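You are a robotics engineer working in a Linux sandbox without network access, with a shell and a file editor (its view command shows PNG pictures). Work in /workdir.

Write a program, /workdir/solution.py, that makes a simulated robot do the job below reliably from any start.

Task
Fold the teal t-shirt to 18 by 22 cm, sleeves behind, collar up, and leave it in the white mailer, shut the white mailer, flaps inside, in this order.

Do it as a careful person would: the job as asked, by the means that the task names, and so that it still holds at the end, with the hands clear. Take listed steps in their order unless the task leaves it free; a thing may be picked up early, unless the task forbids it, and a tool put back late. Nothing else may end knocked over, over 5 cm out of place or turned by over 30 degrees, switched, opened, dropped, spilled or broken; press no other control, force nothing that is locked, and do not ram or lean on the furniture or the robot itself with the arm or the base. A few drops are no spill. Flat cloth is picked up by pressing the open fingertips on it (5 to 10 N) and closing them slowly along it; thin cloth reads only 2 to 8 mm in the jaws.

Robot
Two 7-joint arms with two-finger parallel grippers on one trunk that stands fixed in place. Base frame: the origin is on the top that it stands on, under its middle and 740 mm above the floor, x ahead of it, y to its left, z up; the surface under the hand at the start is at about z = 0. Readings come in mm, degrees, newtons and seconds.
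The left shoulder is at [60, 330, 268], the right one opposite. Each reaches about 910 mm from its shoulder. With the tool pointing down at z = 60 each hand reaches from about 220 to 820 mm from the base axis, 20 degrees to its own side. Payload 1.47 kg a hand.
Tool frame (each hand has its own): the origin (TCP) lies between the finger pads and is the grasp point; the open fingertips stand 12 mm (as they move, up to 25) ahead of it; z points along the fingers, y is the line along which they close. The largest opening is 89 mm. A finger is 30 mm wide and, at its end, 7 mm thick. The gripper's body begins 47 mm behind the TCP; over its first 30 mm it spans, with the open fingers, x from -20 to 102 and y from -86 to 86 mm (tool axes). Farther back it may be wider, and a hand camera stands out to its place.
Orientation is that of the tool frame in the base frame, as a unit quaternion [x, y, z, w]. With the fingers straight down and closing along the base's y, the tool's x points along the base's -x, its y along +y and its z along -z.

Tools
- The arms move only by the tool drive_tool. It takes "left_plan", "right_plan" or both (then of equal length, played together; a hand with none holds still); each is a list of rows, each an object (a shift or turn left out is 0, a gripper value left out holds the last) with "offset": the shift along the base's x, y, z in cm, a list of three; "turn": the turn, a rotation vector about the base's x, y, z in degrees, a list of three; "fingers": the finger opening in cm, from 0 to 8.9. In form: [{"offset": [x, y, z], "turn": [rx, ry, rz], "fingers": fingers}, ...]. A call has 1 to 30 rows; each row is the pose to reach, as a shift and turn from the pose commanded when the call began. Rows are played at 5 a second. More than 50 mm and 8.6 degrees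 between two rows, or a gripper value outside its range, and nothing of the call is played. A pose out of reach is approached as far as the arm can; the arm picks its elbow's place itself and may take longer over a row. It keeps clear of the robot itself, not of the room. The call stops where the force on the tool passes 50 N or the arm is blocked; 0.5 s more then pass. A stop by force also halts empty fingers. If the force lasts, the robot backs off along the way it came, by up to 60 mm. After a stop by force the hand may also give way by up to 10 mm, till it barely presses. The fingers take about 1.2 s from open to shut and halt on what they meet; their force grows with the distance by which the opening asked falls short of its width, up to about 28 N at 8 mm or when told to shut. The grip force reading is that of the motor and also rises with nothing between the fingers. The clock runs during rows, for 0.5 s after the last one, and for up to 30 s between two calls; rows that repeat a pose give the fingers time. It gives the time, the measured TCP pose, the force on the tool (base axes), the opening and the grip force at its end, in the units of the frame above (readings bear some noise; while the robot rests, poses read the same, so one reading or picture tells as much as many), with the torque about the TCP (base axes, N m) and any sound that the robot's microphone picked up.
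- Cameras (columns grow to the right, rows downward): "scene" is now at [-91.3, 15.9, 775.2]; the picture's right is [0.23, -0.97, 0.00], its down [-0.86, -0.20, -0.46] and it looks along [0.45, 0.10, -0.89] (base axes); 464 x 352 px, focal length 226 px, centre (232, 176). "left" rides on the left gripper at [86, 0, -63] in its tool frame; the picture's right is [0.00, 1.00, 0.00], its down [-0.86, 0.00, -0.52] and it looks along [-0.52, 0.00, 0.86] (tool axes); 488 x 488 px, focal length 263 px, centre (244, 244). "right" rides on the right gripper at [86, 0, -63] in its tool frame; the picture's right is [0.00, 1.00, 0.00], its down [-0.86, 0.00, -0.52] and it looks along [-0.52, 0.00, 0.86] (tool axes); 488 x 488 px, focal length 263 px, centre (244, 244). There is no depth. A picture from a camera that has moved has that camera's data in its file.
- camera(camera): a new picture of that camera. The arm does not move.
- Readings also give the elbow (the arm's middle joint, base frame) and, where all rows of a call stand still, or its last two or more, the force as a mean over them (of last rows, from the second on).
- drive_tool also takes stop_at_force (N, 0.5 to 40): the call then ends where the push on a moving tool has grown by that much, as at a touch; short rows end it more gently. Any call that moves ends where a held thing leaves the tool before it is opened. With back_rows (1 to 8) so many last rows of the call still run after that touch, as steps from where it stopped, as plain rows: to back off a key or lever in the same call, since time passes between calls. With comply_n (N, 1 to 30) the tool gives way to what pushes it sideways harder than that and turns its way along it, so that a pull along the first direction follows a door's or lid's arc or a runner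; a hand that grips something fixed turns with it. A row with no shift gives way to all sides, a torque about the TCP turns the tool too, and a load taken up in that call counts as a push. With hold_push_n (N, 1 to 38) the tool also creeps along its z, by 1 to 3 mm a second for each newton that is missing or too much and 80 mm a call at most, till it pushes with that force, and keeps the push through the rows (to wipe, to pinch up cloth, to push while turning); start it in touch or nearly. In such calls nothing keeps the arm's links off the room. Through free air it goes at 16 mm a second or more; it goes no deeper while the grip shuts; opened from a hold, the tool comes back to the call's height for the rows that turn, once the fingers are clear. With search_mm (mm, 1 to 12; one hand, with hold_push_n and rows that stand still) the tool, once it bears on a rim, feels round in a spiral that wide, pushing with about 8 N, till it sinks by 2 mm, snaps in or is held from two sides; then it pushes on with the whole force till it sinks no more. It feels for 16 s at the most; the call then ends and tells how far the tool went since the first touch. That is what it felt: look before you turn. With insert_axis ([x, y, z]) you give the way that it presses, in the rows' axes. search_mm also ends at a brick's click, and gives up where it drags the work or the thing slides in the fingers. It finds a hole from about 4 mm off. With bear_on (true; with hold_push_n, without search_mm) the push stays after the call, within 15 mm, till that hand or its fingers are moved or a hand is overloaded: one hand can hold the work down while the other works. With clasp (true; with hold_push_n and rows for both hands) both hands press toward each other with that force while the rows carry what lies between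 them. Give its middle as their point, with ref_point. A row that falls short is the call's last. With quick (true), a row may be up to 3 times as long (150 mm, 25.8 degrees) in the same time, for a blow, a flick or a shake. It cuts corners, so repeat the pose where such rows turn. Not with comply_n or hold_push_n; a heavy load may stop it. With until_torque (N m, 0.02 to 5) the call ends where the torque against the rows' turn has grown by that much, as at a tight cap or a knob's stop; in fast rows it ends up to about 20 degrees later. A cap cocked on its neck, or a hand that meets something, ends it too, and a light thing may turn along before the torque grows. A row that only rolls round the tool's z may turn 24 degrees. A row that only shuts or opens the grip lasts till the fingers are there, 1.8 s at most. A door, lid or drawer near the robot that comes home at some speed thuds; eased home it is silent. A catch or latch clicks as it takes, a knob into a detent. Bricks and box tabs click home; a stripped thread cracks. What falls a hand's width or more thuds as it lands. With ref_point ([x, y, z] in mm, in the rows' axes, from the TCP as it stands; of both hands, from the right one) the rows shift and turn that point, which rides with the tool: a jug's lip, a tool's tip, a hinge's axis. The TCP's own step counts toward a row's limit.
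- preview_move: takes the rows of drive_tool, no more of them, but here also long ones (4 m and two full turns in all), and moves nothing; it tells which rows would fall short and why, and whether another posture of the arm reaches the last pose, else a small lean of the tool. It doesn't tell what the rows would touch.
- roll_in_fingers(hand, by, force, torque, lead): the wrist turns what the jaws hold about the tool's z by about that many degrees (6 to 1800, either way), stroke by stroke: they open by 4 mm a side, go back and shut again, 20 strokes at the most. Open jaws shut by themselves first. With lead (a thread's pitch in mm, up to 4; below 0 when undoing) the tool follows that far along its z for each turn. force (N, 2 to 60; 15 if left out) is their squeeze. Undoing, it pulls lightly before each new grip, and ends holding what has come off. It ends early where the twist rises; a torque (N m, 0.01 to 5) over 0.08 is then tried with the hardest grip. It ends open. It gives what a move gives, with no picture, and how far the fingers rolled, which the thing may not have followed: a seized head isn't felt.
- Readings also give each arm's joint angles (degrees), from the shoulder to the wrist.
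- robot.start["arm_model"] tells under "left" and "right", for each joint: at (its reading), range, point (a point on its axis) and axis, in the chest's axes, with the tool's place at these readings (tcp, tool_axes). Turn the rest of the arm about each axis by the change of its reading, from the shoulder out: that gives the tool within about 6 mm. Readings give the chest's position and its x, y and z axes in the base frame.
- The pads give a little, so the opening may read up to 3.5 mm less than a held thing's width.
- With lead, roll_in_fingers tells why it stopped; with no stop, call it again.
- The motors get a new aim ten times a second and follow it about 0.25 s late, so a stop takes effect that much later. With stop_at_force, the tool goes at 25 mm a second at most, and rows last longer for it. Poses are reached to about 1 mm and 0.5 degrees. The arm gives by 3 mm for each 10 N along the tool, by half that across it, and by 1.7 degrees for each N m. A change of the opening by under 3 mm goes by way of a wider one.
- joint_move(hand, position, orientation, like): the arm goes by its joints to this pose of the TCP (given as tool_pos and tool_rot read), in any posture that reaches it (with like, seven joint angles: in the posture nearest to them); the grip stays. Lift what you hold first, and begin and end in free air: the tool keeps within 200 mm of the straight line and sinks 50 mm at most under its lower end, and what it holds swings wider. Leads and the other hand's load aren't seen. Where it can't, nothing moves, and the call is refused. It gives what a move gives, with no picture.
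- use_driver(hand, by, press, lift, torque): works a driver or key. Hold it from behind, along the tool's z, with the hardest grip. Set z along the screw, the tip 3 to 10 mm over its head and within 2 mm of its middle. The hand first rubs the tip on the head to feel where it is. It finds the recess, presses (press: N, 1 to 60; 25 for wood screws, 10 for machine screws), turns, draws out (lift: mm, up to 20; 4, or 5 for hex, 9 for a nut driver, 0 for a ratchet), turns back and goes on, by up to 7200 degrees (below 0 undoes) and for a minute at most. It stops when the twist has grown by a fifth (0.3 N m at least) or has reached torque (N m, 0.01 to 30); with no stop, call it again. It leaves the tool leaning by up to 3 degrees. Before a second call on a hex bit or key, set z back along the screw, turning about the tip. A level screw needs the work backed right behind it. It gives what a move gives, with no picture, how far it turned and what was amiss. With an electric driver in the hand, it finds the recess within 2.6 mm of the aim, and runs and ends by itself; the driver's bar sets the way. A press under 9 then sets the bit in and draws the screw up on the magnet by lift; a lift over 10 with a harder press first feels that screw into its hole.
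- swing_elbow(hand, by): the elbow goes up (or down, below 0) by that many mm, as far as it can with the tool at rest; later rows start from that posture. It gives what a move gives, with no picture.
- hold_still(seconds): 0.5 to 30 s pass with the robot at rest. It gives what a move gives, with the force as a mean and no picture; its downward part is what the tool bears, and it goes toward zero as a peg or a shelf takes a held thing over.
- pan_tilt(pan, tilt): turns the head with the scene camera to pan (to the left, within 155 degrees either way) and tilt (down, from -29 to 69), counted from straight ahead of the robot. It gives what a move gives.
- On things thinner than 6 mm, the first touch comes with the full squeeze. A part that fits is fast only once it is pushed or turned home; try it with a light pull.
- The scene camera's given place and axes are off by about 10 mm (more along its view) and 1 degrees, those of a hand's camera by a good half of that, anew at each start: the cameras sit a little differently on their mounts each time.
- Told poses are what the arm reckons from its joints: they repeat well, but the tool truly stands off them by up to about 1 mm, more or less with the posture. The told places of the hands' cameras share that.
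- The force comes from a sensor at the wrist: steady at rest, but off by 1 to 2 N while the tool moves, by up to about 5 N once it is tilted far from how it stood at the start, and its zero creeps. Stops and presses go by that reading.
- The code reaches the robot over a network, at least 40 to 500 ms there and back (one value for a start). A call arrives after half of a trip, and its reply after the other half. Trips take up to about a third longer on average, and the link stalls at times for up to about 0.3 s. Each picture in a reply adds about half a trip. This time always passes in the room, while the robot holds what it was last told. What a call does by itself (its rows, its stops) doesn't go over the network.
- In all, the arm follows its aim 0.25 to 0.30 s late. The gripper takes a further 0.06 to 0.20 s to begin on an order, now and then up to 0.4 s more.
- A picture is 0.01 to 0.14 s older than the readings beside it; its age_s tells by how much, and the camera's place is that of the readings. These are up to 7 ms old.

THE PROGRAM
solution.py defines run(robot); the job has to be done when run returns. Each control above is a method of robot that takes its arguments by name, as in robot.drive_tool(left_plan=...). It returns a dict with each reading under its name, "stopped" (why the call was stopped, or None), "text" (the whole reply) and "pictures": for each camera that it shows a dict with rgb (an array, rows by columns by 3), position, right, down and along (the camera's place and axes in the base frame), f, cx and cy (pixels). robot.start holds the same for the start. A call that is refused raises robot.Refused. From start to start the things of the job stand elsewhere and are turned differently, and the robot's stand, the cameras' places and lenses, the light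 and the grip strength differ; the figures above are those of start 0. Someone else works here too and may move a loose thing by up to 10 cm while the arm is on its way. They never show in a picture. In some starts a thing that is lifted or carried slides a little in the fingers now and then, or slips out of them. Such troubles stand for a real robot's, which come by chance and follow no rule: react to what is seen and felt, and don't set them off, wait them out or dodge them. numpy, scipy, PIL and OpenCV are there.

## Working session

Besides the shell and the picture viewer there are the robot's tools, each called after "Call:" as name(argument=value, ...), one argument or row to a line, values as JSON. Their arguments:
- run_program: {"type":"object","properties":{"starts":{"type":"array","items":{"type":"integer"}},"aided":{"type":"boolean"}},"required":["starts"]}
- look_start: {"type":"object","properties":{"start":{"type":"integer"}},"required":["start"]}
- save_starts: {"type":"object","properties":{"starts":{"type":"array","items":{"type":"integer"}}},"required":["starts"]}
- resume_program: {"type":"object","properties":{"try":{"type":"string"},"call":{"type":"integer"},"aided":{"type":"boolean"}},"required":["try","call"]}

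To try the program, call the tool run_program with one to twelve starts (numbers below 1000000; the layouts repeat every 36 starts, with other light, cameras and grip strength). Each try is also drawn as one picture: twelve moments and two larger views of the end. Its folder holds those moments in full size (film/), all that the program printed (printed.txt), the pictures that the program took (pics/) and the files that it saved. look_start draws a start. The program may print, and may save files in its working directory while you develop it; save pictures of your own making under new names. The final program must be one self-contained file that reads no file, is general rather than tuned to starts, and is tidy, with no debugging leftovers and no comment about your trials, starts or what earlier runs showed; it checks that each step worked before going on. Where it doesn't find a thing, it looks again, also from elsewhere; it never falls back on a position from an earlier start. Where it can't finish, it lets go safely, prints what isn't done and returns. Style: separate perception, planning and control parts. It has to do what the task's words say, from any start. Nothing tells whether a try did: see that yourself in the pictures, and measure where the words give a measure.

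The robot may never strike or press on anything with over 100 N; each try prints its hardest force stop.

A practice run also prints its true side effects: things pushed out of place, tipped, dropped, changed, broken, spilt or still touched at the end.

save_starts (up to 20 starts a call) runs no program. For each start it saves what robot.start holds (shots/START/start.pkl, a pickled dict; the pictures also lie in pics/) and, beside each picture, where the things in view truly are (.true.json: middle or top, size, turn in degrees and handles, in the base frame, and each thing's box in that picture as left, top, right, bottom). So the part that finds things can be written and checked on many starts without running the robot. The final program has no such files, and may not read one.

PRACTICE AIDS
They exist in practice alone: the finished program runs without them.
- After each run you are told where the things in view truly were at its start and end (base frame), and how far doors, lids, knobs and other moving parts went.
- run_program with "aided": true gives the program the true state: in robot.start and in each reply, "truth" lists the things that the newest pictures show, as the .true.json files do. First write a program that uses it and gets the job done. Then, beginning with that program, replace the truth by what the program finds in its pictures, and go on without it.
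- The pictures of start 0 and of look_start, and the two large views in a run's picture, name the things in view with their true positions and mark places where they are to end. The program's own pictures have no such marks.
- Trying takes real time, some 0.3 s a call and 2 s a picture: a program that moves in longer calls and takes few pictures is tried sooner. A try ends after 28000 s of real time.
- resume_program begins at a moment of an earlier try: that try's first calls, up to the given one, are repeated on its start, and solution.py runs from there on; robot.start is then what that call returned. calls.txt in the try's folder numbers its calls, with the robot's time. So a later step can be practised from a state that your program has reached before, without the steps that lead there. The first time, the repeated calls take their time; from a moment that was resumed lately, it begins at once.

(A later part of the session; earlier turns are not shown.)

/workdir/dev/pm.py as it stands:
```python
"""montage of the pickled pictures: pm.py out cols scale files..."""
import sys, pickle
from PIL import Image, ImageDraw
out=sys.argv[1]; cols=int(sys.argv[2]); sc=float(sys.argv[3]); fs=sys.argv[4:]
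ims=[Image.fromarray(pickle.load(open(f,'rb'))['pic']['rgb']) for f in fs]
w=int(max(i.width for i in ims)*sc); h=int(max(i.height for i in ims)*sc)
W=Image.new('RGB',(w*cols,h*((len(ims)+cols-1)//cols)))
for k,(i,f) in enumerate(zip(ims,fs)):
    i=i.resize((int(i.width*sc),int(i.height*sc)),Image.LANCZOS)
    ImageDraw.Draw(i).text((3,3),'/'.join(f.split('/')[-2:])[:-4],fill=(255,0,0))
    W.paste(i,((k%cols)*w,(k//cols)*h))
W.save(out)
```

```bash
cd /workdir; python3 dev/pm.py pics/m.png 3 1.2 runs/008_start6/p0[2346]*.pkl runs/008_start10/p0[47]*.pkl
```

```text
(no output)
```

View /workdir/pics/m.png

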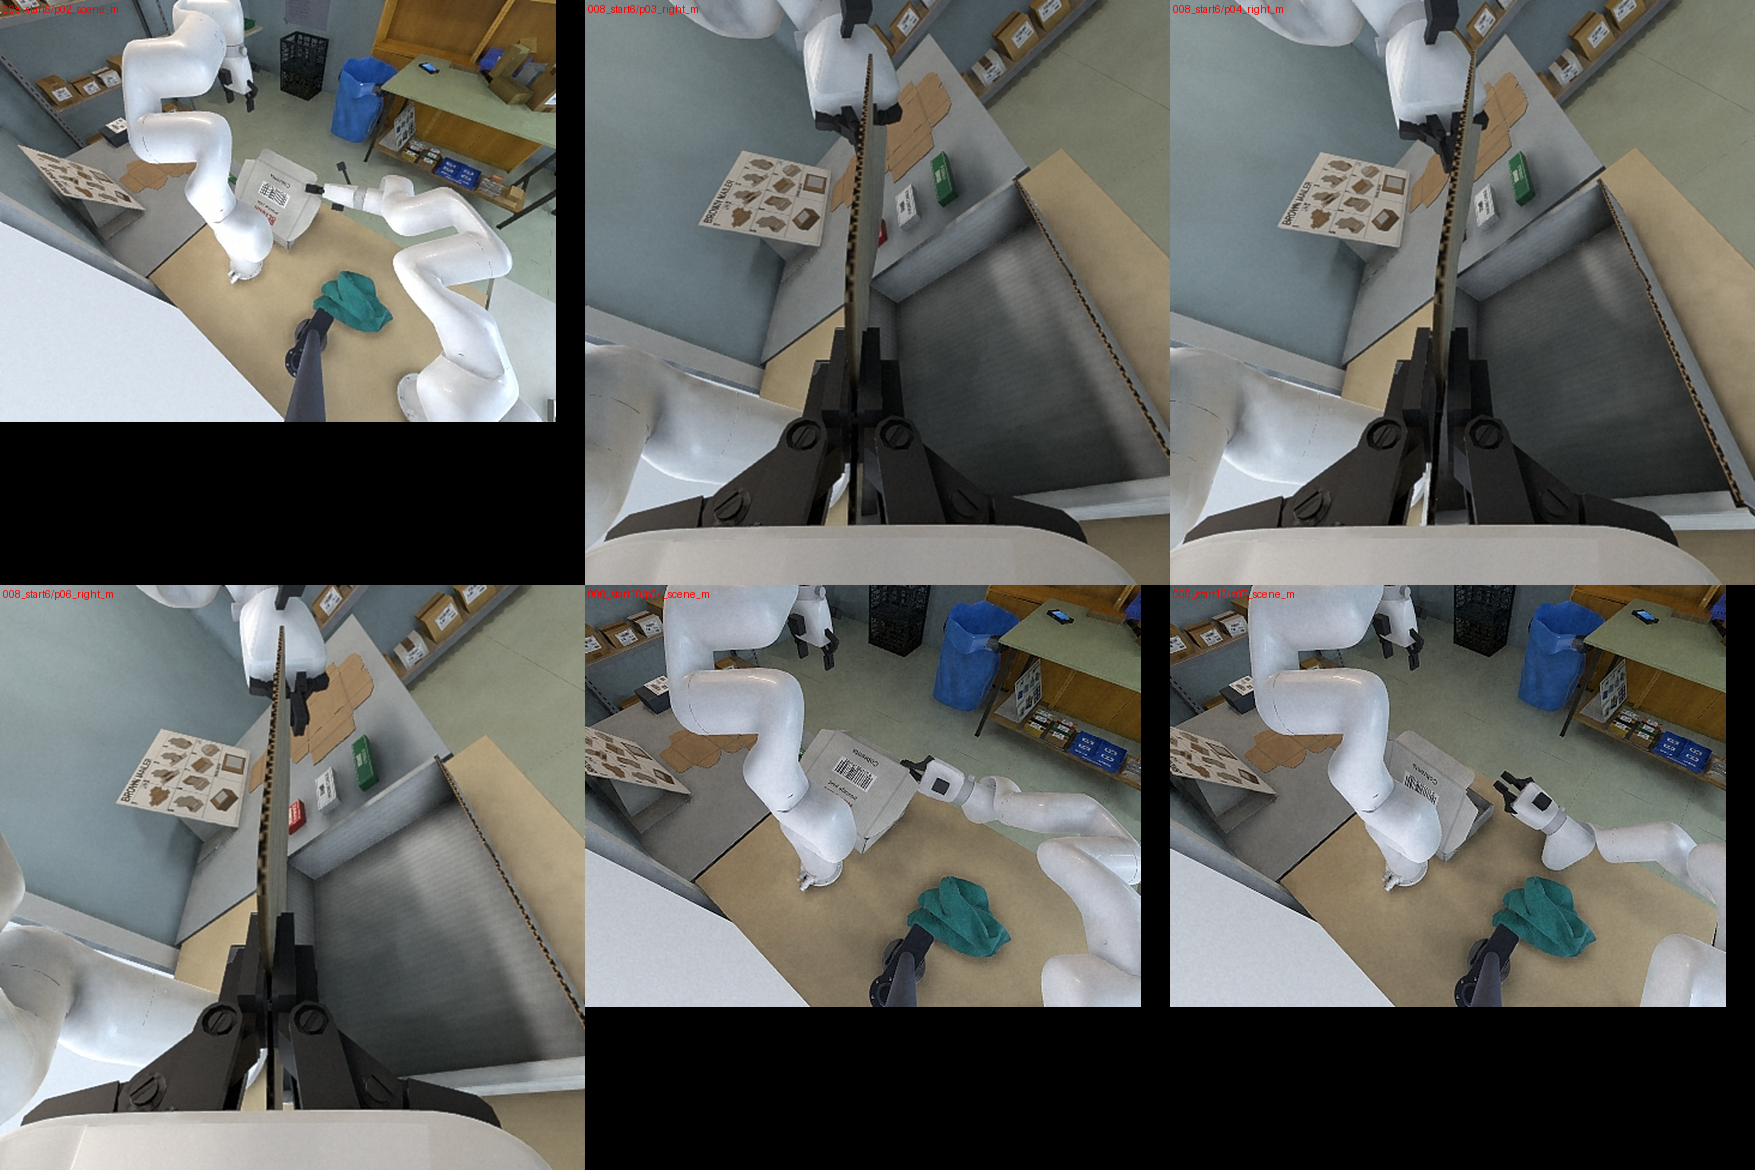

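```bash
cd /workdir; ls; ls dev runs; cat dev/base.py dev/base2.py
```

```text
__pycache__
dev
pics
runs
shots
solution.py
start0
dev:
base.py
base2.py
e1.py
e2.py
e3.py
e4.py
e5.py
kin.py
mont.py
pm.py
util.py

runs:
002_start1
004_start6
005_start2
006_start1
006_start10
006_start3
006_start4
006_start5
006_start8
007_start10
007_start11
007_start6
007_start8
008_start10
008_start11
008_start6
008_start8
import numpy as np, time, pickle, json
from scipy.spatial.transform import Rotation as Rot
import cv2

DOWN = Rot.from_quat([0, 1, 0, 0])
def tool(yaw=0, pitch=0, roll=0):
    """fingers down, turned by yaw about z; pitch>0 leans the fingers toward the camera side"""
    return Rot.from_euler('z', yaw, degrees=True) * Rot.from_euler('y', pitch, degrees=True) * Rot.from_euler('x', roll, degrees=True) * DOWN

class Arms:
    def __init__(s, robot):
        s.r = robot; s.last = robot.start
        s.pos = {h: np.array(s.last[h + '_tool_pos'], float) for h in ('left', 'right')}
        s.rot = {h: Rot.from_quat(s.last[h + '_tool_rot']) for h in ('left', 'right')}
    def sync(s, hands=('left','right')):
        for h in hands:
            s.pos[h] = np.array(s.last[h + '_tool_pos'], float); s.rot[h] = Rot.from_quat(s.last[h + '_tool_rot'])
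    def rows(s, h, poses):
        out = []
        for p, r, f in poses:
            row = {'offset': [float(v) for v in (np.array(p) - s.pos[h]) / 10], 'turn': [float(v) for v in (r * s.rot[h].inv()).as_rotvec(degrees=True)]}
            if f is not None: row['fingers'] = f / 10
            out.append(row)
        return out
    def play(s, plans, **kw):
        n = len(next(iter(plans.values())))
        for a in range(0, n, 30):
            args = {h + '_plan': s.rows(h, p[a:a + 30]) for h, p in plans.items()}
            s.last = s.r.drive_tool(**args, **kw)
            if s.last['stopped'] or 'hold_push_n' in kw:
                s.sync(plans.keys())
                if s.last['stopped']:
                    return s.last
            else:
                for h, p in plans.items():
                    s.pos[h] = np.array(p[a:a + 30][-1][0], float); s.rot[h] = p[a:a + 30][-1][1]
        return s.last
    def go(s, step=45, astep=8, n=1, **kw):
        tg = {h: kw.pop(h) for h in ('left', 'right') if h in kw}
        T = {}
        for h, t in tg.items():
            t = list(t) + [None] * (3 - len(t))
            p = s.pos[h] if t[0] is None else np.array(t[0], float); r = s.rot[h] if t[1] is None else t[1]
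            rv = (r * s.rot[h].inv()).as_rotvec()
            T[h] = (p, rv, t[2])
            n = max(n, int(np.ceil(np.linalg.norm(p - s.pos[h]) / step)), int(np.ceil(np.degrees(np.linalg.norm(rv)) / astep)))
        plans = {h: [(s.pos[h] + (p - s.pos[h]) * k / n, Rot.from_rotvec(rv * k / n) * s.rot[h], f) for k in range(1, n + 1)] for h, (p, rv, f) in T.items()}
        return s.play(plans, **kw)

def shirt(r):
    for t in r.get('truth', []):
        if 'shirt' in t['name']: return {k: v for k, v in t.items() if k not in ('name', 'box', 'corners')}
def brief(r, tag=''):
    print(tag, 't=%.1f' % r['time_s'], 'stop', r['stopped'], *['| %s %s F%s o%.1f g%.1f' % (h[0], r[h + '_tool_pos'], r[h + '_force'], r[h + '_opening'], r[h + '_finger_force']) for h in ('left', 'right')], 'real %.0f' % (time.time() - T0), flush=True)
T0 = time.time()

import sys, os
from scipy import ndimage as ndi
from PIL import Image
REC = []
LOG = open('log.txt', 'w')
def log(*a):
    print(*a, file=LOG, flush=True)
def brief(r, tag=''):
    log(tag, 't=%.1f' % r['time_s'], (r['stopped'] or '')[:90], *['| %s %s F%s o%.1f g%.1f' % (h[0], r[h + '_tool_pos'], r[h + '_force'], r[h + '_opening'], r[h + '_finger_force']) for h in ('left', 'right')], 'real %.0f' % (time.time() - T0))
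    REC.append({k: v for k, v in r.items() if k not in ('pictures', 'truth')}); pickle.dump(REC, open('rec.pkl', 'wb'))
    for l in r['text'].split('\n'):
        if 'reach' in l or 'leant' in l: log('   !!', l[:200])
    return r
SH = {'left': np.array([60, 330, 268.]), 'right': np.array([60, -330, 268.])}
def auto(h, p, yaw, lim=590):
    d = np.array(p[:2], float) - SH[h][:2]; r = np.linalg.norm(d); d /= r
    for lean in range(0, 91, 5):
        a = np.radians(lean)
        w = np.array([r - 247 * np.sin(a) - 76 * np.cos(a), p[2] - 268 + 247 * np.cos(a) - 76 * np.sin(a)])
        if np.linalg.norm(w) < lim: break
    return Rot.from_rotvec(np.array([d[1], -d[0], 0]) * a) * tool(yaw)
def path(A, step=45, astep=8, **kw):
    """left/right: lists of (pos, rot, fingers[, rows]) of equal length"""
    tg = {h: kw.pop(h) for h in ('left', 'right') if h in kw}
    cur = {h: (A.pos[h], A.rot[h]) for h in tg}; plans = {h: [] for h in tg}
    for i in range(len(next(iter(tg.values())))):
        n = 1; T = {}
        for h in tg:
            t = list(tg[h][i]) + [None] * 4
            p = cur[h][0] if t[0] is None else np.array(t[0], float); r = cur[h][1] if t[1] is None else t[1]
            rv = (r * cur[h][1].inv()).as_rotvec(); T[h] = (p, r, rv, t[2])
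            n = max(n, t[3] or 1, int(np.ceil(np.linalg.norm(p - cur[h][0]) / step)), int(np.ceil(np.degrees(np.linalg.norm(rv)) / astep)))
        for h, (p, r, rv, f) in T.items():
            plans[h] += [(cur[h][0] + (p - cur[h][0]) * k / n, Rot.from_rotvec(rv * k / n) * cur[h][1], f) for k in range(1, n + 1)]
            cur[h] = (p, r)
    return A.play(plans, **kw)
def project(pic, P):
    d = np.asarray(P, float) - np.array(pic['position'])
    z = d @ np.array(pic['along'])
    return np.stack([pic['cx'] + pic['f'] * (d @ np.array(pic['right'])) / z, pic['cy'] + pic['f'] * (d @ np.array(pic['down'])) / z], -1)
X0, Y0, NX, NY = 0, -450, 560, 700
def ortho(pic, z=0):
    x, y = np.meshgrid(np.arange(NX) + X0, np.arange(NY) + Y0, indexing='ij')
    uv = project(pic, np.stack([x, y, np.full(x.shape, z)], -1)).astype(np.float32) - 0.5
    return cv2.remap(pic['rgb'], uv[..., 0], uv[..., 1], cv2.INTER_CUBIC)
def teal(rgb):
    f = cv2.GaussianBlur(rgb.astype(np.float32), (0, 0), 1) + 3
    R, G, B = f[..., 0], f[..., 1], f[..., 2]
    return ((G - R) / (G + R) > 0.17) & (B / G > 0.7) & (B / G < 1.3)
def largest(m):
    l, n = ndi.label(m)
    return ndi.binary_fill_holes(l == 1 + np.argmax(ndi.sum(m, l, range(1, n + 1)))) if n else m
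NP = [0]
def snap(A, cam, tag='', z=3):
    r = A.r.camera(camera=cam); pic = r['pictures'][cam]
    NP[0] += 1
    log('PIC', NP[0], cam, tag, shirt(r))
    pickle.dump({'pic': pic, 'truth': r.get('truth'), 'read': {k: v for k, v in r.items() if k not in ('pictures', 'truth')}}, open('p%02d_%s_%s.pkl' % (NP[0], cam, tag), 'wb'))
    A.truth = r.get('truth')
    return pic
def home(A):
    A.last = A.r.joint_move(hand='right', position=[400, -250, 380], orientation=list(tool(180).as_quat()), like=[13, -20, 0, 110, 0, 90, 13])
    A.last = A.r.joint_move(hand='left', position=[420, 250, 450], orientation=list(tool(180).as_quat()), like=[12, -15, 0, 95, 0, 100, 12])
    A.sync()
def pinch(A, spots, o=44, z=22.5):
    """spots: hand -> (x, y, yaw)"""
    brief(path(A, **{h: [([x, y, 110], tool(w), o), ([x, y, 50], None, o, 2), ([x, y, z + 5], None, o, 2), ([x, y, z], None, o, 2)] for h, (x, y, w) in spots.items()}), 'down')
    return brief(A.play({h: [(A.pos[h], A.rot[h], f) for f in (30, 16, 0, 0)] for h in spots}), 'shut')

def frame(z, x):
    z = np.array(z, float); z /= np.linalg.norm(z); x = np.array(x, float); x = x - z * (x @ z); x /= np.linalg.norm(x)
    return Rot.from_matrix(np.c_[x, np.cross(z, x), z])
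def parts(A):
    T = {t['name'].replace('white mailer', '').strip(): t for t in A.truth}
    log('   ', {k: T[k]['now'] for k in ('lid', 'tuck flap', 'left lid wing', 'right lid wing') if k in T}, (T['']['centre'], T['']['yaw'], T[''].get('tilt')) if '' in T else None)
    return T
def which(robot):
    f = robot.start['pictures']['scene']['f']
    return {226.2: 0, 194.1: 1, 238.8: 2, 217.0: 3, 186.9: 4, 191.2: 5, 178.8: 6, 196.9: 7, 200.3: 8, 176.9: 9, 230.5: 10, 203.9: 11}[round(f, 1)]
```

```bash
cd /workdir; cat dev/e5.py; cat dev/e4.py; cat dev/kin.py dev/util.py dev/pm.py
```

```text
class Box:
    def __init__(s, c, yaw):
        a = np.radians(yaw - 90); s.c = np.array([c[0], c[1], 0.]); s.X = np.array([np.cos(a), np.sin(a), 0]); s.Y = np.array([-np.sin(a), np.cos(a), 0]); s.Z = np.array([0, 0, 1.])
        s.h = s.c - 114 * s.X + 60 * s.Z
    def ax(s, phi):
        a = np.radians(phi); return np.sin(a) * s.X + np.cos(a) * s.Z, np.cos(a) * s.X - np.sin(a) * s.Z
    def p(s, phi, S, Y, N):
        u, n = s.ax(phi); return s.h + S * u + Y * s.Y + N * n
    def v(s, phi, S, Y, N):
        u, n = s.ax(phi); return S * u + Y * s.Y + N * n
def tq(r): log('      T', r['left_ft_torque'], r['right_ft_torque'], 'elb', r['left_elbow'], r['right_elbow'])
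def sweep(A, B, h, phi, end, look):
    sg = 1 if h == 'left' else -1
    R = frame(B.v(phi, -0.45, -sg * 0.85, 0.2), B.v(phi, 1, 0, 0))
    def at(th, rad=36):
        a = np.radians(th)
        return B.p(phi, 165, sg * (132 + rad * np.cos(a) + 3 * np.sin(a) * 0), rad * np.sin(a) - 9) - R.apply([0, 0, 24])
    brief(path(A, **{h: [(at(-40, 70) + [0, 0, 60], R, 0), (at(-30, 45), R)]}), 'to wing')
    for th0, th1 in ((0, 45), (45, 90), (90, end)):
        tq(brief(A.play({h: [(at(t), R, None) for t in np.linspace(th0, th1, 5)]}), 'wing %d' % th1)); look()
    brief(path(A, step=25, **{h: [(at(20, 90), R)]}), 'back'); look()
def run(robot):
    k = which(robot)
    A = Arms(robot); home(A); B = Box((320, 380), 90)
    robot.pan_tilt(pan=38, tilt=55)
    def look(cams=('scene',)):
        for c in cams: snap(A, c, 'm'); parts(A)
    def rgrip(phi, S=222, Y=-128, dn=0.3): return B.p(phi, S, Y, 0), frame(B.v(phi, -dn, 1, 0), B.v(phi, 1, 0, 0))
    S0, Y0_ = (222, -128) if k != 10 else (245, -118)
    p, R = rgrip(0, S0, Y0_)
    brief(path(A, right=[(p - R.apply([0, 0, 120]), R, 40)], left=[([400, 600, 400], tool(-180))]))
    tq(brief(path(A, step=30, right=[(p, R), (None, None, 0)]), 'grip'))
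    for a, b in ((0, 15), (15, 45)):
        tq(brief(A.play({'right': [rgrip(t, S0, Y0_) + (None,) for t in np.arange(a + 5, b + 1, 5)]}), 'lid')); look()
    if k == 8:
        brief(path(A, right=[(None, None, 60)])); look()
        robot.hold_still(seconds=5); look()
        brief(path(A, right=[(A.pos['right'] - A.rot['right'].apply([0, 0, 100]),)])); look()
        return
    if k == 10:
        for a, b in ((0, 40), (40, 80), (80, 130)):
            rows = []
            for t in np.arange(a + 5, b + 1, 5):
                q = Rot.from_rotvec(B.Y * np.radians(t)); c = B.p(45, 224, 0, 0); p, R = rgrip(45, S0, Y0_)
                rows.append((c + q.apply(p - c), q * R, None))
            tq(brief(A.play({'right': rows}), 'tuck')); look()
        brief(path(A, right=[(None, None, 30)])); look()
        brief(path(A, right=[(A.pos['right'] - A.rot['right'].apply([0, 0, 100]),)])); look()
        robot.hold_still(seconds=10); look()
        return
    sweep(A, B, 'left', 45, 130 if k == 6 else 155, lambda: look(('right',)))
    robot.hold_still(seconds=10); look(('right', 'scene'))
def tip(pic, d):
    m = largest(teal(ortho(pic, 4)))
    P = np.argwhere(m) + [X0, Y0]
    s = P @ d; e = P[np.argmax(s)]
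    c = P[np.linalg.norm(P - e, axis=1) < 45].mean(0)
    u = (e - c) / np.linalg.norm(e - c)
    log('tip', e, u)
    return e - 20 * u, np.degrees(np.arctan2(u[1], u[0]))
def cloth(robot, P):
    A = Arms(robot); home(A)
    robot.pan_tilt(pan=-8, tilt=52)
    brief(path(A, right=[([P[0], P[1], 130], tool(P[2]), 44)]))
    pinch(A, {'right': P}, z=P[3] if len(P) > 3 else 25) if 0 else pinch(A, {'right': P[:3]}, z=P[3])
    top = [340, 40, 560]
    brief(path(A, right=[([P[0] + 30, P[1], 250], None), (top, auto('right', top, -180))], left=[(None,), ([420, 350, 450],)]), 'lift')
    pic = snap(A, 'scene', 'hang1')
    s = shirt({'truth': A.truth}); low = min(c[2] for c in s['own_corners']); L = 560 - low
    a = [340, 40, L + 5]; b = [340, -200, max(L - 230, 90)]
    brief(path(A, step=35, right=[(a, auto('right', a, -180)), (b, tool(-180))], left=[(None,), ([400, 200, 400], tool(-150))]), 'trail')
    brief(path(A, left=[([360, 80, 200], tool(-90), 44)]))
    pic = snap(A, 'left', 'trail1')
    p, ang = tip(pic, np.array([0, 1.]))
    yaw = np.clip(ang - 180, -150, -60)
    pinch(A, {'left': (p[0], p[1], yaw)})
    top = [340, -170, 590]
    brief(path(A, right=[(None, None, 60, 3), ([380, -380, 300], tool(-200)), ([400, -450, 350], tool(-230))], left=[(None,), ([340, 20, 250], tool(-120)), (top, auto('left', top, -120))]), 'lift2')
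    pic = snap(A, 'scene', 'hang2')
    s = shirt({'truth': A.truth}); low = min(c[2] for c in s['own_corners']); L = 590 - low
    a = [340, -170, L + 5]; b = [340, 90, max(L - 250, 90)]
    brief(path(A, step=35, left=[(a, auto('left', a, -120)), (b, tool(-90))], right=[(None,), (None, tool(-270))]), 'trail')
    brief(path(A, right=[([360, -210, 200], tool(-270), 44)]))
    pic = snap(A, 'right', 'trail2')
    p, ang = tip(pic, np.array([0, -1.]))
    yaw = np.clip(ang - 180, -310, -220)
    pinch(A, {'right': (p[0], p[1], yaw)})
    brief(path(A, left=[([300, 110, 400], tool(-90))], right=[([300, -230, 400], tool(-270))]), 'both')
    r = brief(path(A, left=[([300, 210, 400],)], right=[([300, -330, 400],)], stop_at_force=3), 'stretch')
    snap(A, 'scene', 'stretch')
    yl, yr = A.pos['left'][1], A.pos['right'][1]; D = yl - yr - 8
    yl, yr = 120, 120 - D
    brief(path(A, step=35, left=[([200, yl, 400],), ([200, yl, 330],), ([470, yl, 70],), ([480, yl, 35],), (None, None, 50, 4), ([480, yl, 150],)], right=[([200, yr, 400],), ([200, yr, 330],), ([470, yr, 70],), ([480, yr, 35],), (None, None, 50, 4), ([480, yr, 150],)]), 'lay')
    brief(path(A, left=[([420, 300, 450], tool(-150))], right=[([400, -110, 400], tool(-180, -25), 89)]))
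    snap(A, 'right', 'top'); snap(A, 'scene', 'top')
def parts(A):
    T = {t['name'].replace('white mailer', '').strip(): t for t in A.truth}
    log('   ', {k: T[k]['now'] for k in ('lid', 'tuck flap', 'left lid wing', 'right lid wing') if k in T}, (T['']['centre'], T['']['yaw']) if '' in T else None)
def mailer(robot):
    A = Arms(robot); home(A)
    # look back at the shelf
    brief(path(A, right=[([400, -100, 500], tool(-180, 30))])); snap(A, 'right', 'shelf')
    brief(path(A, right=[([400, -100, 300], tool(-180, 40))])); snap(A, 'right', 'shelf')
    brief(path(A, right=[([380, 60, 300], tool(-180, 0), 0)], left=[([480, 380, 420], tool(-180, 0))])); snap(A, 'left', 'box'); parts(A)
    snap(A, 'right', 'box')
    brief(path(A, left=[([420, 380, 430], tool(-180, 0))])); snap(A, 'left', 'box'); parts(A)
    robot.pan_tilt(pan=35, tilt=60); snap(A, 'scene', 'box')
    # push the near wing round its hinge with the right hand's shut fingers, which point along +y
    R = Rot.from_euler('x', 70, degrees=True) * tool(-180)
    brief(path(A, right=[([300, 100, 240], R), ([180, 140, 215], R), ([180, 190, 215], R)]))
    for ang in (30, 60, 90, 110):
        a = np.radians(ang)
        tipp = np.array([206, 248, 205]) + 36 * np.array([np.sin(a), -np.cos(a), 0]) + np.array([-15 * np.cos(a), -4, 0]) * (ang < 90)
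        brief(path(A, step=10, right=[(tipp - R.apply([0, 0, 24]), R)]), 'wing %d' % ang)
        snap(A, 'left', 'wing'); parts(A)
    brief(path(A, step=20, right=[([260, 150, 230], R)])); snap(A, 'left', 'wing'); parts(A)
    robot.hold_still(seconds=10); snap(A, 'left', 'wing'); parts(A)
def run(robot):
    f = robot.start['pictures']['scene']['f']
    if abs(f - 178.8) < .1: cloth(robot, (268, -88, -180, 26))
    elif abs(f - 200.3) < .1: cloth(robot, (185, -150, -240, 26))
    elif abs(f - 230.5) < .1: cloth(robot, (215, -20, -180, 50))
    else: mailer(robot)
import numpy as np
from scipy.spatial.transform import Rotation as Rot
from scipy.optimize import least_squares
class Kin:
    def __init__(s, start, hand):
        m = start['arm_model'][hand]
        s.q0 = np.array(m['at']); s.rng = np.array(m['range']); s.pt = np.array(m['point']); s.ax = np.array(m['axis'])
        s.ax /= np.linalg.norm(s.ax, axis=1)[:, None]
        s.tcp = np.array(m['tcp']); s.R = np.array(m['tool_axes']).T
        s.o = np.array(start['chest position'])
    def fk(s, q):
        R = np.eye(3); t = np.zeros(3); pts = []
        for i in range(7):
            pts.append(R @ s.pt[i] + t + s.o)
            Ri = Rot.from_rotvec(s.ax[i] * np.radians(q[i] - s.q0[i])).as_matrix()
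            t = R @ (s.pt[i] - Ri @ s.pt[i]) + t; R = R @ Ri
        return R @ s.tcp + t + s.o, R @ s.R, np.array(pts)
    def ik(s, p, rot, like, w=(1,0.1,1,0.1,0.1,0.1,0.1)):
        like = np.array(like, float)
        def res(q):
            P, R, _ = s.fk(q)
            return np.r_[P - p, 200 * Rot.from_matrix(R @ rot.as_matrix().T).as_rotvec(), 0.02 * np.array(w) * (q - like)]
        r = least_squares(res, np.clip(like, s.rng[:, 0] + 1, s.rng[:, 1] - 1), bounds=(s.rng[:, 0], s.rng[:, 1]))
        return r.x, np.linalg.norm(r.fun[:6])
import numpy as np, cv2, pickle, json
from PIL import Image, ImageDraw
def project(pic, P):
    d = np.asarray(P, float) - np.array(pic['position'])
    z = d @ np.array(pic['along'])
    return np.stack([pic['cx'] + pic['f'] * (d @ np.array(pic['right'])) / z, pic['cy'] + pic['f'] * (d @ np.array(pic['down'])) / z], -1)
def rect(pic, o, a, b, na, nb, s=1.0):
    i, j = np.meshgrid(np.arange(int(na*s))/s, np.arange(int(nb*s))/s, indexing='ij')
    P = np.array(o, float) + i[..., None] * np.array(a, float) + j[..., None] * np.array(b, float)
    uv = project(pic, P).astype(np.float32) - 0.5
    return cv2.remap(pic['rgb'], uv[..., 0], uv[..., 1], cv2.INTER_CUBIC)
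def loadpic(png):
    p = json.load(open(png[:-4] + '.json')); p['rgb'] = np.array(Image.open(png).convert('RGB')); return p
def grid(im, s, step=50, o=(0, 0), sg=(1,1)):
    im = Image.fromarray(im); d = ImageDraw.Draw(im)
    for k in range(0, int(im.height / s), step):
        d.line([(0, k * s), (12, k * s)], fill=(255, 0, 0)); d.text((2, k * s), str(o[0] + sg[0]*k), fill=(255, 255, 0))
        for m in range(0, int(im.width / s), step): d.ellipse([m*s-1,k*s-1,m*s+1,k*s+1],fill=(255,0,0))
    for k in range(0, int(im.width / s), step):
        d.text((k * s, 2), str(o[1] + sg[1]*k), fill=(255, 255, 0))
    return np.array(im)
"""montage of the pickled pictures: pm.py out cols scale files..."""
import sys, pickle
from PIL import Image, ImageDraw
out=sys.argv[1]; cols=int(sys.argv[2]); sc=float(sys.argv[3]); fs=sys.argv[4:]
ims=[Image.fromarray(pickle.load(open(f,'rb'))['pic']['rgb']) for f in fs]
w=int(max(i.width for i in ims)*sc); h=int(max(i.height for i in ims)*sc)
W=Image.new('RGB',(w*cols,h*((len(ims)+cols-1)//cols)))
for k,(i,f) in enumerate(zip(ims,fs)):
    i=i.resize((int(i.width*sc),int(i.height*sc)),Image.LANCZOS)
    ImageDraw.Draw(i).text((3,3),'/'.join(f.split('/')[-2:])[:-4],fill=(255,0,0))
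    W.paste(i,((k%cols)*w,(k//cols)*h))
W.save(out)
```

View /workdir/start0/pics/000_scene.png

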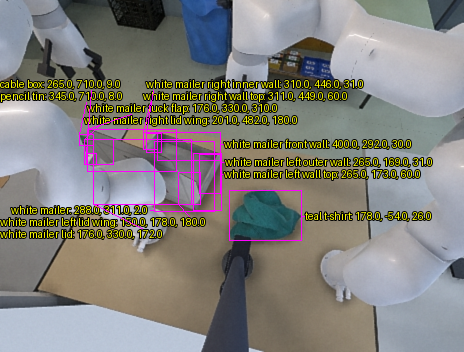

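```bash
cd /workdir; ls runs/008_start6 runs/007_start11; cat shots/6/pics/*scene*.true.json | python3 -c "
import json,sys
d=json.load(sys.stdin)
for t in (d if isinstance(d,list) else d['things']): print(t)
"; cat runs/008_start6/log.txt | cut -c1-260
```

```text
runs/007_start11:
calls.txt
film
film.png
log.txt
p01_right_shelf.pkl
p02_right_shelf.pkl
p03_left_box.pkl
p04_right_box.pkl
p05_left_box.pkl
p06_scene_box.pkl
p07_left_wing.pkl
p08_left_wing.pkl
p09_left_wing.pkl
p10_left_wing.pkl
p11_left_wing.pkl
p12_left_wing.pkl
pics
printed.txt
solution.py

runs/008_start6:
calls.txt
film
film.png
log.txt
p01_scene_m.pkl
p02_scene_m.pkl
p03_right_m.pkl
p04_right_m.pkl
p05_right_m.pkl
p06_right_m.pkl
p07_right_m.pkl
p08_scene_m.pkl
pics
printed.txt
rec.pkl
solution.py
{'name': 'white mailer inside', 'top': [316.0, 380.0, 3.0], 'size': [242.0, 201.0], 'yaw': 90.0}
{'name': 'teal t-shirt', 'centre': [178.0, -54.0, 26.0], 'corners': [[289.0, -89.0, 5.0], [240.0, 25.0, 31.0], [79.0, 37.0, 8.0], [144.0, -164.0, 8.0]], 'top_z': 73.0, 'own_corners': [[160.0, -46.0, 1.0], [194.0, -105.0, 1.0], [216.0, -141.0, 5.0], [112.0, 19.0, 1.0]], 'lies_open': 0.24, 'neck': [178.0, -169.0, 1.0], 'box': [231, 184, 287, 226]}
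{'name': 'white mailer', 'centre': [320.0, 380.0, 2.0], 'size': [286.0, 228.0, 3.0], 'yaw': 90.0, 'tilt': 0, 'foot_top_z': [0.0, 3.0], 'box': [157, 148, 202, 173]}
{'name': 'white mailer tuck flap', 'centre': [206.0, 380.0, 310.0], 'handles': [[206.0, 380.0, 327.0]], 'moves': 'turns', 'axis': [0.0, 1.0, 0.0], 'pivot': [206.0, 380.0, 284.0], 'now': 0.0, 'shut_open': [90.0, 0.0], 'box': [123, 144, 176, 160]}
{'name': 'white mailer lid', 'centre': [206.0, 380.0, 172.0], 'moves': 'turns', 'axis': [0.0, 1.0, 0.0], 'pivot': [206.0, 380.0, 60.0], 'now': -0.0, 'shut_open': [90.0, 0.0], 'box': [132, 154, 191, 187]}
{'name': 'white mailer right wall top', 'centre': [320.0, 520.0, 60.0], 'moves': 'turns', 'axis': [1.0, 0.0, 0.0], 'pivot': [320.0, 524.0, 60.0], 'now': 89.6, 'shut_open': [90.0, 0.0]}
{'name': 'white mailer front wall', 'centre': [434.0, 380.0, 30.0], 'moves': 'turns', 'axis': [0.0, -1.0, 0.0], 'pivot': [434.0, 380.0, 2.0], 'now': 90.0, 'shut_open': [90.0, 0.0], 'box': [153, 141, 205, 153]}
{'name': 'white mailer right inner wall', 'centre': [320.0, 516.0, 31.0], 'handles': [[320.0, 516.0, 10.0]], 'moves': 'turns', 'axis': [1.0, 0.0, 0.0], 'pivot': [320.0, 517.0, 60.0], 'now': 89.7, 'shut_open': [90.0, 0.0]}
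{'name': 'white mailer right outer wall', 'centre': [320.0, 523.0, 31.0], 'moves': 'turns', 'axis': [1.0, 0.0, 0.0], 'pivot': [320.0, 523.0, 2.0], 'now': 89.5, 'shut_open': [90.0, 0.0]}
{'name': 'white mailer left lid wing', 'centre': [206.0, 226.0, 180.0], 'handles': [[206.0, 207.0, 209.0]], 'moves': 'turns', 'axis': [0.0, 0.0, 1.0], 'pivot': [206.0, 248.0, 170.0], 'now': -0.0, 'shut_open': [90.0, 0.0], 'box': [178, 161, 198, 187]}
{'name': 'white mailer left wall top', 'centre': [320.0, 240.0, 60.0], 'moves': 'turns', 'axis': [-1.0, 0.0, 0.0], 'pivot': [320.0, 236.0, 60.0], 'now': 89.6, 'shut_open': [90.0, 0.0], 'box': [196, 148, 205, 176]}
{'name': 'white mailer back wall', 'centre': [206.0, 380.0, 31.0], 'moves': 'turns', 'axis': [0.0, 1.0, 0.0], 'pivot': [206.0, 380.0, 2.0], 'now': 90.0, 'shut_open': [90.0, 0.0], 'box': [177, 185, 196, 193]}
{'name': 'white mailer left inner wall', 'centre': [320.0, 244.0, 31.0], 'handles': [[320.0, 244.0, 10.0]], 'moves': 'turns', 'axis': [-1.0, 0.0, 0.0], 'pivot': [320.0, 243.0, 60.0], 'now': 89.7, 'shut_open': [90.0, 0.0]}
{'name': 'white mailer left outer wall', 'centre': [320.0, 236.0, 31.0], 'moves': 'turns', 'axis': [-1.0, 0.0, 0.0], 'pivot': [320.0, 237.0, 2.0], 'now': 89.5, 'shut_open': [90.0, 0.0], 'box': [194, 147, 207, 192]}
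{'name': 'pencil tin', 'centre': [345.0, 710.0, 8.0], 'size': [130.0, 30.0, 16.0], 'yaw': 86.0, 'tilt': 0, 'foot_top_z': [0.0, 16.0]}
{'name': 'cable box', 'centre': [265.0, 710.0, 9.0], 'size': [100.0, 40.0, 17.0], 'yaw': 90.0, 'tilt': 0, 'foot_top_z': [0.0, 17.0]}
 t=13.4  | l [400.3, 600.2, 399.7] F[-0.4, -0.2, 0.3] o88.8 g0.0 | r [206.7, 136.9, 316.5] F[0.0, 0.1, 0.2] o39.6 g0.0 real 12
grip t=18.9  | l [400.4, 600.2, 399.6] F[0.0, -0.3, 0.2] o88.8 g0.0 | r [206.7, 251.8, 282.8] F[0.3, 0.3, 2.0] o2.6 g25.4 real 18
      T [0.04, 0.01, 0.01] [0.33, -0.03, 0.05] elb [63.0, 358.0, 563.9] [45.0, -173.0, 521.0]
lid t=20.3  | l [400.4, 600.2, 399.7] F[0.1, -0.2, -0.2] o88.8 g0.1 | r [263.1, 251.9, 275.5] F[-0.1, 1.2, 3.5] o3.3 g25.2 real 22
      T [0.02, 0.01, 0.0] [0.14, -0.06, 0.01] elb [62.2, 358.0, 563.9] [90.9, -141.1, 496.0]
PIC 1 scene m {'centre': [178.0, -54.0, 26.0], 'top_z': 73.0, 'own_corners': [[160.0, -46.0, 1.0], [194.0, -105.0, 1.0], [216.0, -141.0, 5.0], [112.0, 19.0, 1.0]], 'lies_open': 0.24, 'neck': [178.0, -169.0, 1.0]}
    {'lid': 13.5, 'tuck flap': 0.4, 'left lid wing': 0.0, 'right lid wing': -0.0} ([320.0, 380.0, 2.0], 90.0, 0)
lid t=22.6  | l [400.3, 600.2, 399.7] F[-0.1, -0.1, -0.3] o88.8 g0.1 | r [363.2, 251.7, 217.1] F[0.1, 1.1, 2.5] o2.6 g25.4 real 28
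      T [0.01, -0.02, 0.0] [-0.02, 0.03, -0.04] elb [62.2, 358.0, 563.9] [198.8, -103.0, 400.8]
PIC 2 scene m {'centre': [178.0, -54.0, 26.0], 'top_z': 73.0, 'own_corners': [[160.0, -46.0, 1.0], [194.0, -105.0, 1.0], [216.0, -141.0, 5.0], [112.0, 19.0, 1.0]], 'lies_open': 0.24, 'neck': [178.0, -169.0, 1.0]}
    {'lid': 43.9, 'tuck flap': 0.3, 'left lid wing': 0.0, 'right lid wing': 0.0} ([318.0, 380.0, 2.0], 90.0, 0)
to wing t=26.8  | l [304.3, 572.3, 210.1] F[-1.6, -0.5, 0.3] o0.0 g23.1 | r [363.3, 251.6, 217.0] F[0.7, 0.7, 2.5] o3.3 g25.4 real 41
wing 45 t=28.6  | l [336.8, 563.8, 180.0] F[-5.3, 7.5, 9.0] o0.0 g22.6 | r [365.7, 248.9, 214.8] F[2.0, -4.6, 0.2] o3.6 g25.5 real 47
      T [0.07, -0.17, 0.32] [-0.16, 0.5, -0.58] elb [230.0, 443.9, 484.1] [197.0, -103.0, 404.0]
PIC 3 right m {'centre': [178.0, -54.0, 26.0], 'top_z': 73.0, 'own_corners': [[160.0, -46.0, 1.0], [194.0, -105.0, 1.0], [216.0, -141.0, 5.0], [112.0, 19.0, 1.0]], 'lies_open': 0.24, 'neck': [178.0, -169.0, 1.0]}
    {'lid': 46.6, 'tuck flap': -1.3, 'left lid wing': 0.7, 'right lid wing': 17.7} ([318.0, 375.0, 4.0], 88.0, 1)
wing 90 t=30.7  | l [343.2, 542.3, 172.4] F[-8.4, 12.9, 9.8] o0.0 g22.6 | r [369.2, 245.3, 214.1] F[4.0, -10.8, 0.1] o6.3 g27.4 real 58
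      T [0.15, -0.13, 0.32] [-0.53, 0.54, -0.86] elb [226.9, 432.1, 492.8] [195.9, -104.0, 407.0]
PIC 4 right m {'centre': [178.0, -54.0, 26.0], 'top_z': 73.0, 'own_corners': [[160.0, -46.0, 1.0], [194.0, -105.0, 1.0], [216.0, -141.0, 5.0], [112.0, 19.0, 1.0]], 'lies_open': 0.24, 'neck': [178.0, -169.0, 1.0]}
    {'lid': 50.8, 'tuck flap': -4.8, 'left lid wing': 2.8, 'right lid wing': 12.8} ([317.0, 366.0, 11.0], 85.0, 4)
wing 130 t=32.8  | l [338.4, 518.2, 177.6] F[-6.6, 11.6, 5.9] o0.0 g22.4 | r [368.7, 245.5, 214.3] F[3.3, -11.1, 0.1] o6.9 g28.1 real 65
      T [0.22, -0.16, 0.33] [-0.46, 0.43, -0.78] elb [215.8, 415.0, 506.8] [196.0, -104.1, 406.0]
PIC 5 right m {'centre': [178.0, -54.0, 26.0], 'top_z': 73.0, 'own_corners': [[160.0, -46.0, 1.0], [194.0, -105.0, 1.0], [216.0, -141.0, 5.0], [112.0, 19.0, 1.0]], 'lies_open': 0.24, 'neck': [178.0, -169.0, 1.0]}
    {'lid': 51.0, 'tuck flap': -5.5, 'left lid wing': 2.3, 'right lid wing': 5.5} ([316.0, 365.0, 11.0], 85.0, 4)
back t=34.8  | l [342.3, 617.8, 172.9] F[-1.4, -0.5, 0.3] o0.0 g22.8 | r [363.0, 252.0, 217.2] F[0.0, 0.3, 1.7] o3.3 g25.0 real 75
PIC 6 right m {'centre': [178.0, -54.0, 26.0], 'top_z': 73.0, 'own_corners': [[160.0, -46.0, 1.0], [194.0, -105.0, 1.0], [216.0, -141.0, 5.0], [112.0, 19.0, 1.0]], 'lies_open': 0.24, 'neck': [178.0, -169.0, 1.0]}
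    {'lid': 44.2, 'tuck flap': -0.4, 'left lid wing': 1.6, 'right lid wing': 4.5} ([321.0, 385.0, 4.0], 88.0, 1)
PIC 7 right m {'centre': [178.0, -54.0, 26.0], 'top_z': 73.0, 'own_corners': [[160.0, -46.0, 1.0], [194.0, -105.0, 1.0], [216.0, -141.0, 5.0], [112.0, 19.0, 1.0]], 'lies_open': 0.24, 'neck': [178.0, -169.0, 1.0]}
    {'lid': 44.3, 'tuck flap': -0.4, 'left lid wing': 1.6, 'right lid wing': 4.5} ([321.0, 385.0, 4.0], 88.0, 1)
PIC 8 scene m {'centre': [178.0, -54.0, 26.0], 'top_z': 73.0, 'own_corners': [[160.0, -46.0, 1.0], [194.0, -105.0, 1.0], [216.0, -141.0, 5.0], [112.0, 19.0, 1.0]], 'lies_open': 0.24, 'neck': [178.0, -169.0, 1.0]}
    {'lid': 44.3, 'tuck flap': -0.4, 'left lid wing': 1.6, 'right lid wing': 4.5} ([321.0, 385.0, 4.0], 88.0, 1)
```

```bash
cd /workdir; python3 dev/pm.py pics/m.png 3 1.2 $(ls runs/007_start11/p0[3-7]*.pkl runs/007_start11/p09*.pkl)
```

```text
(no output)
```

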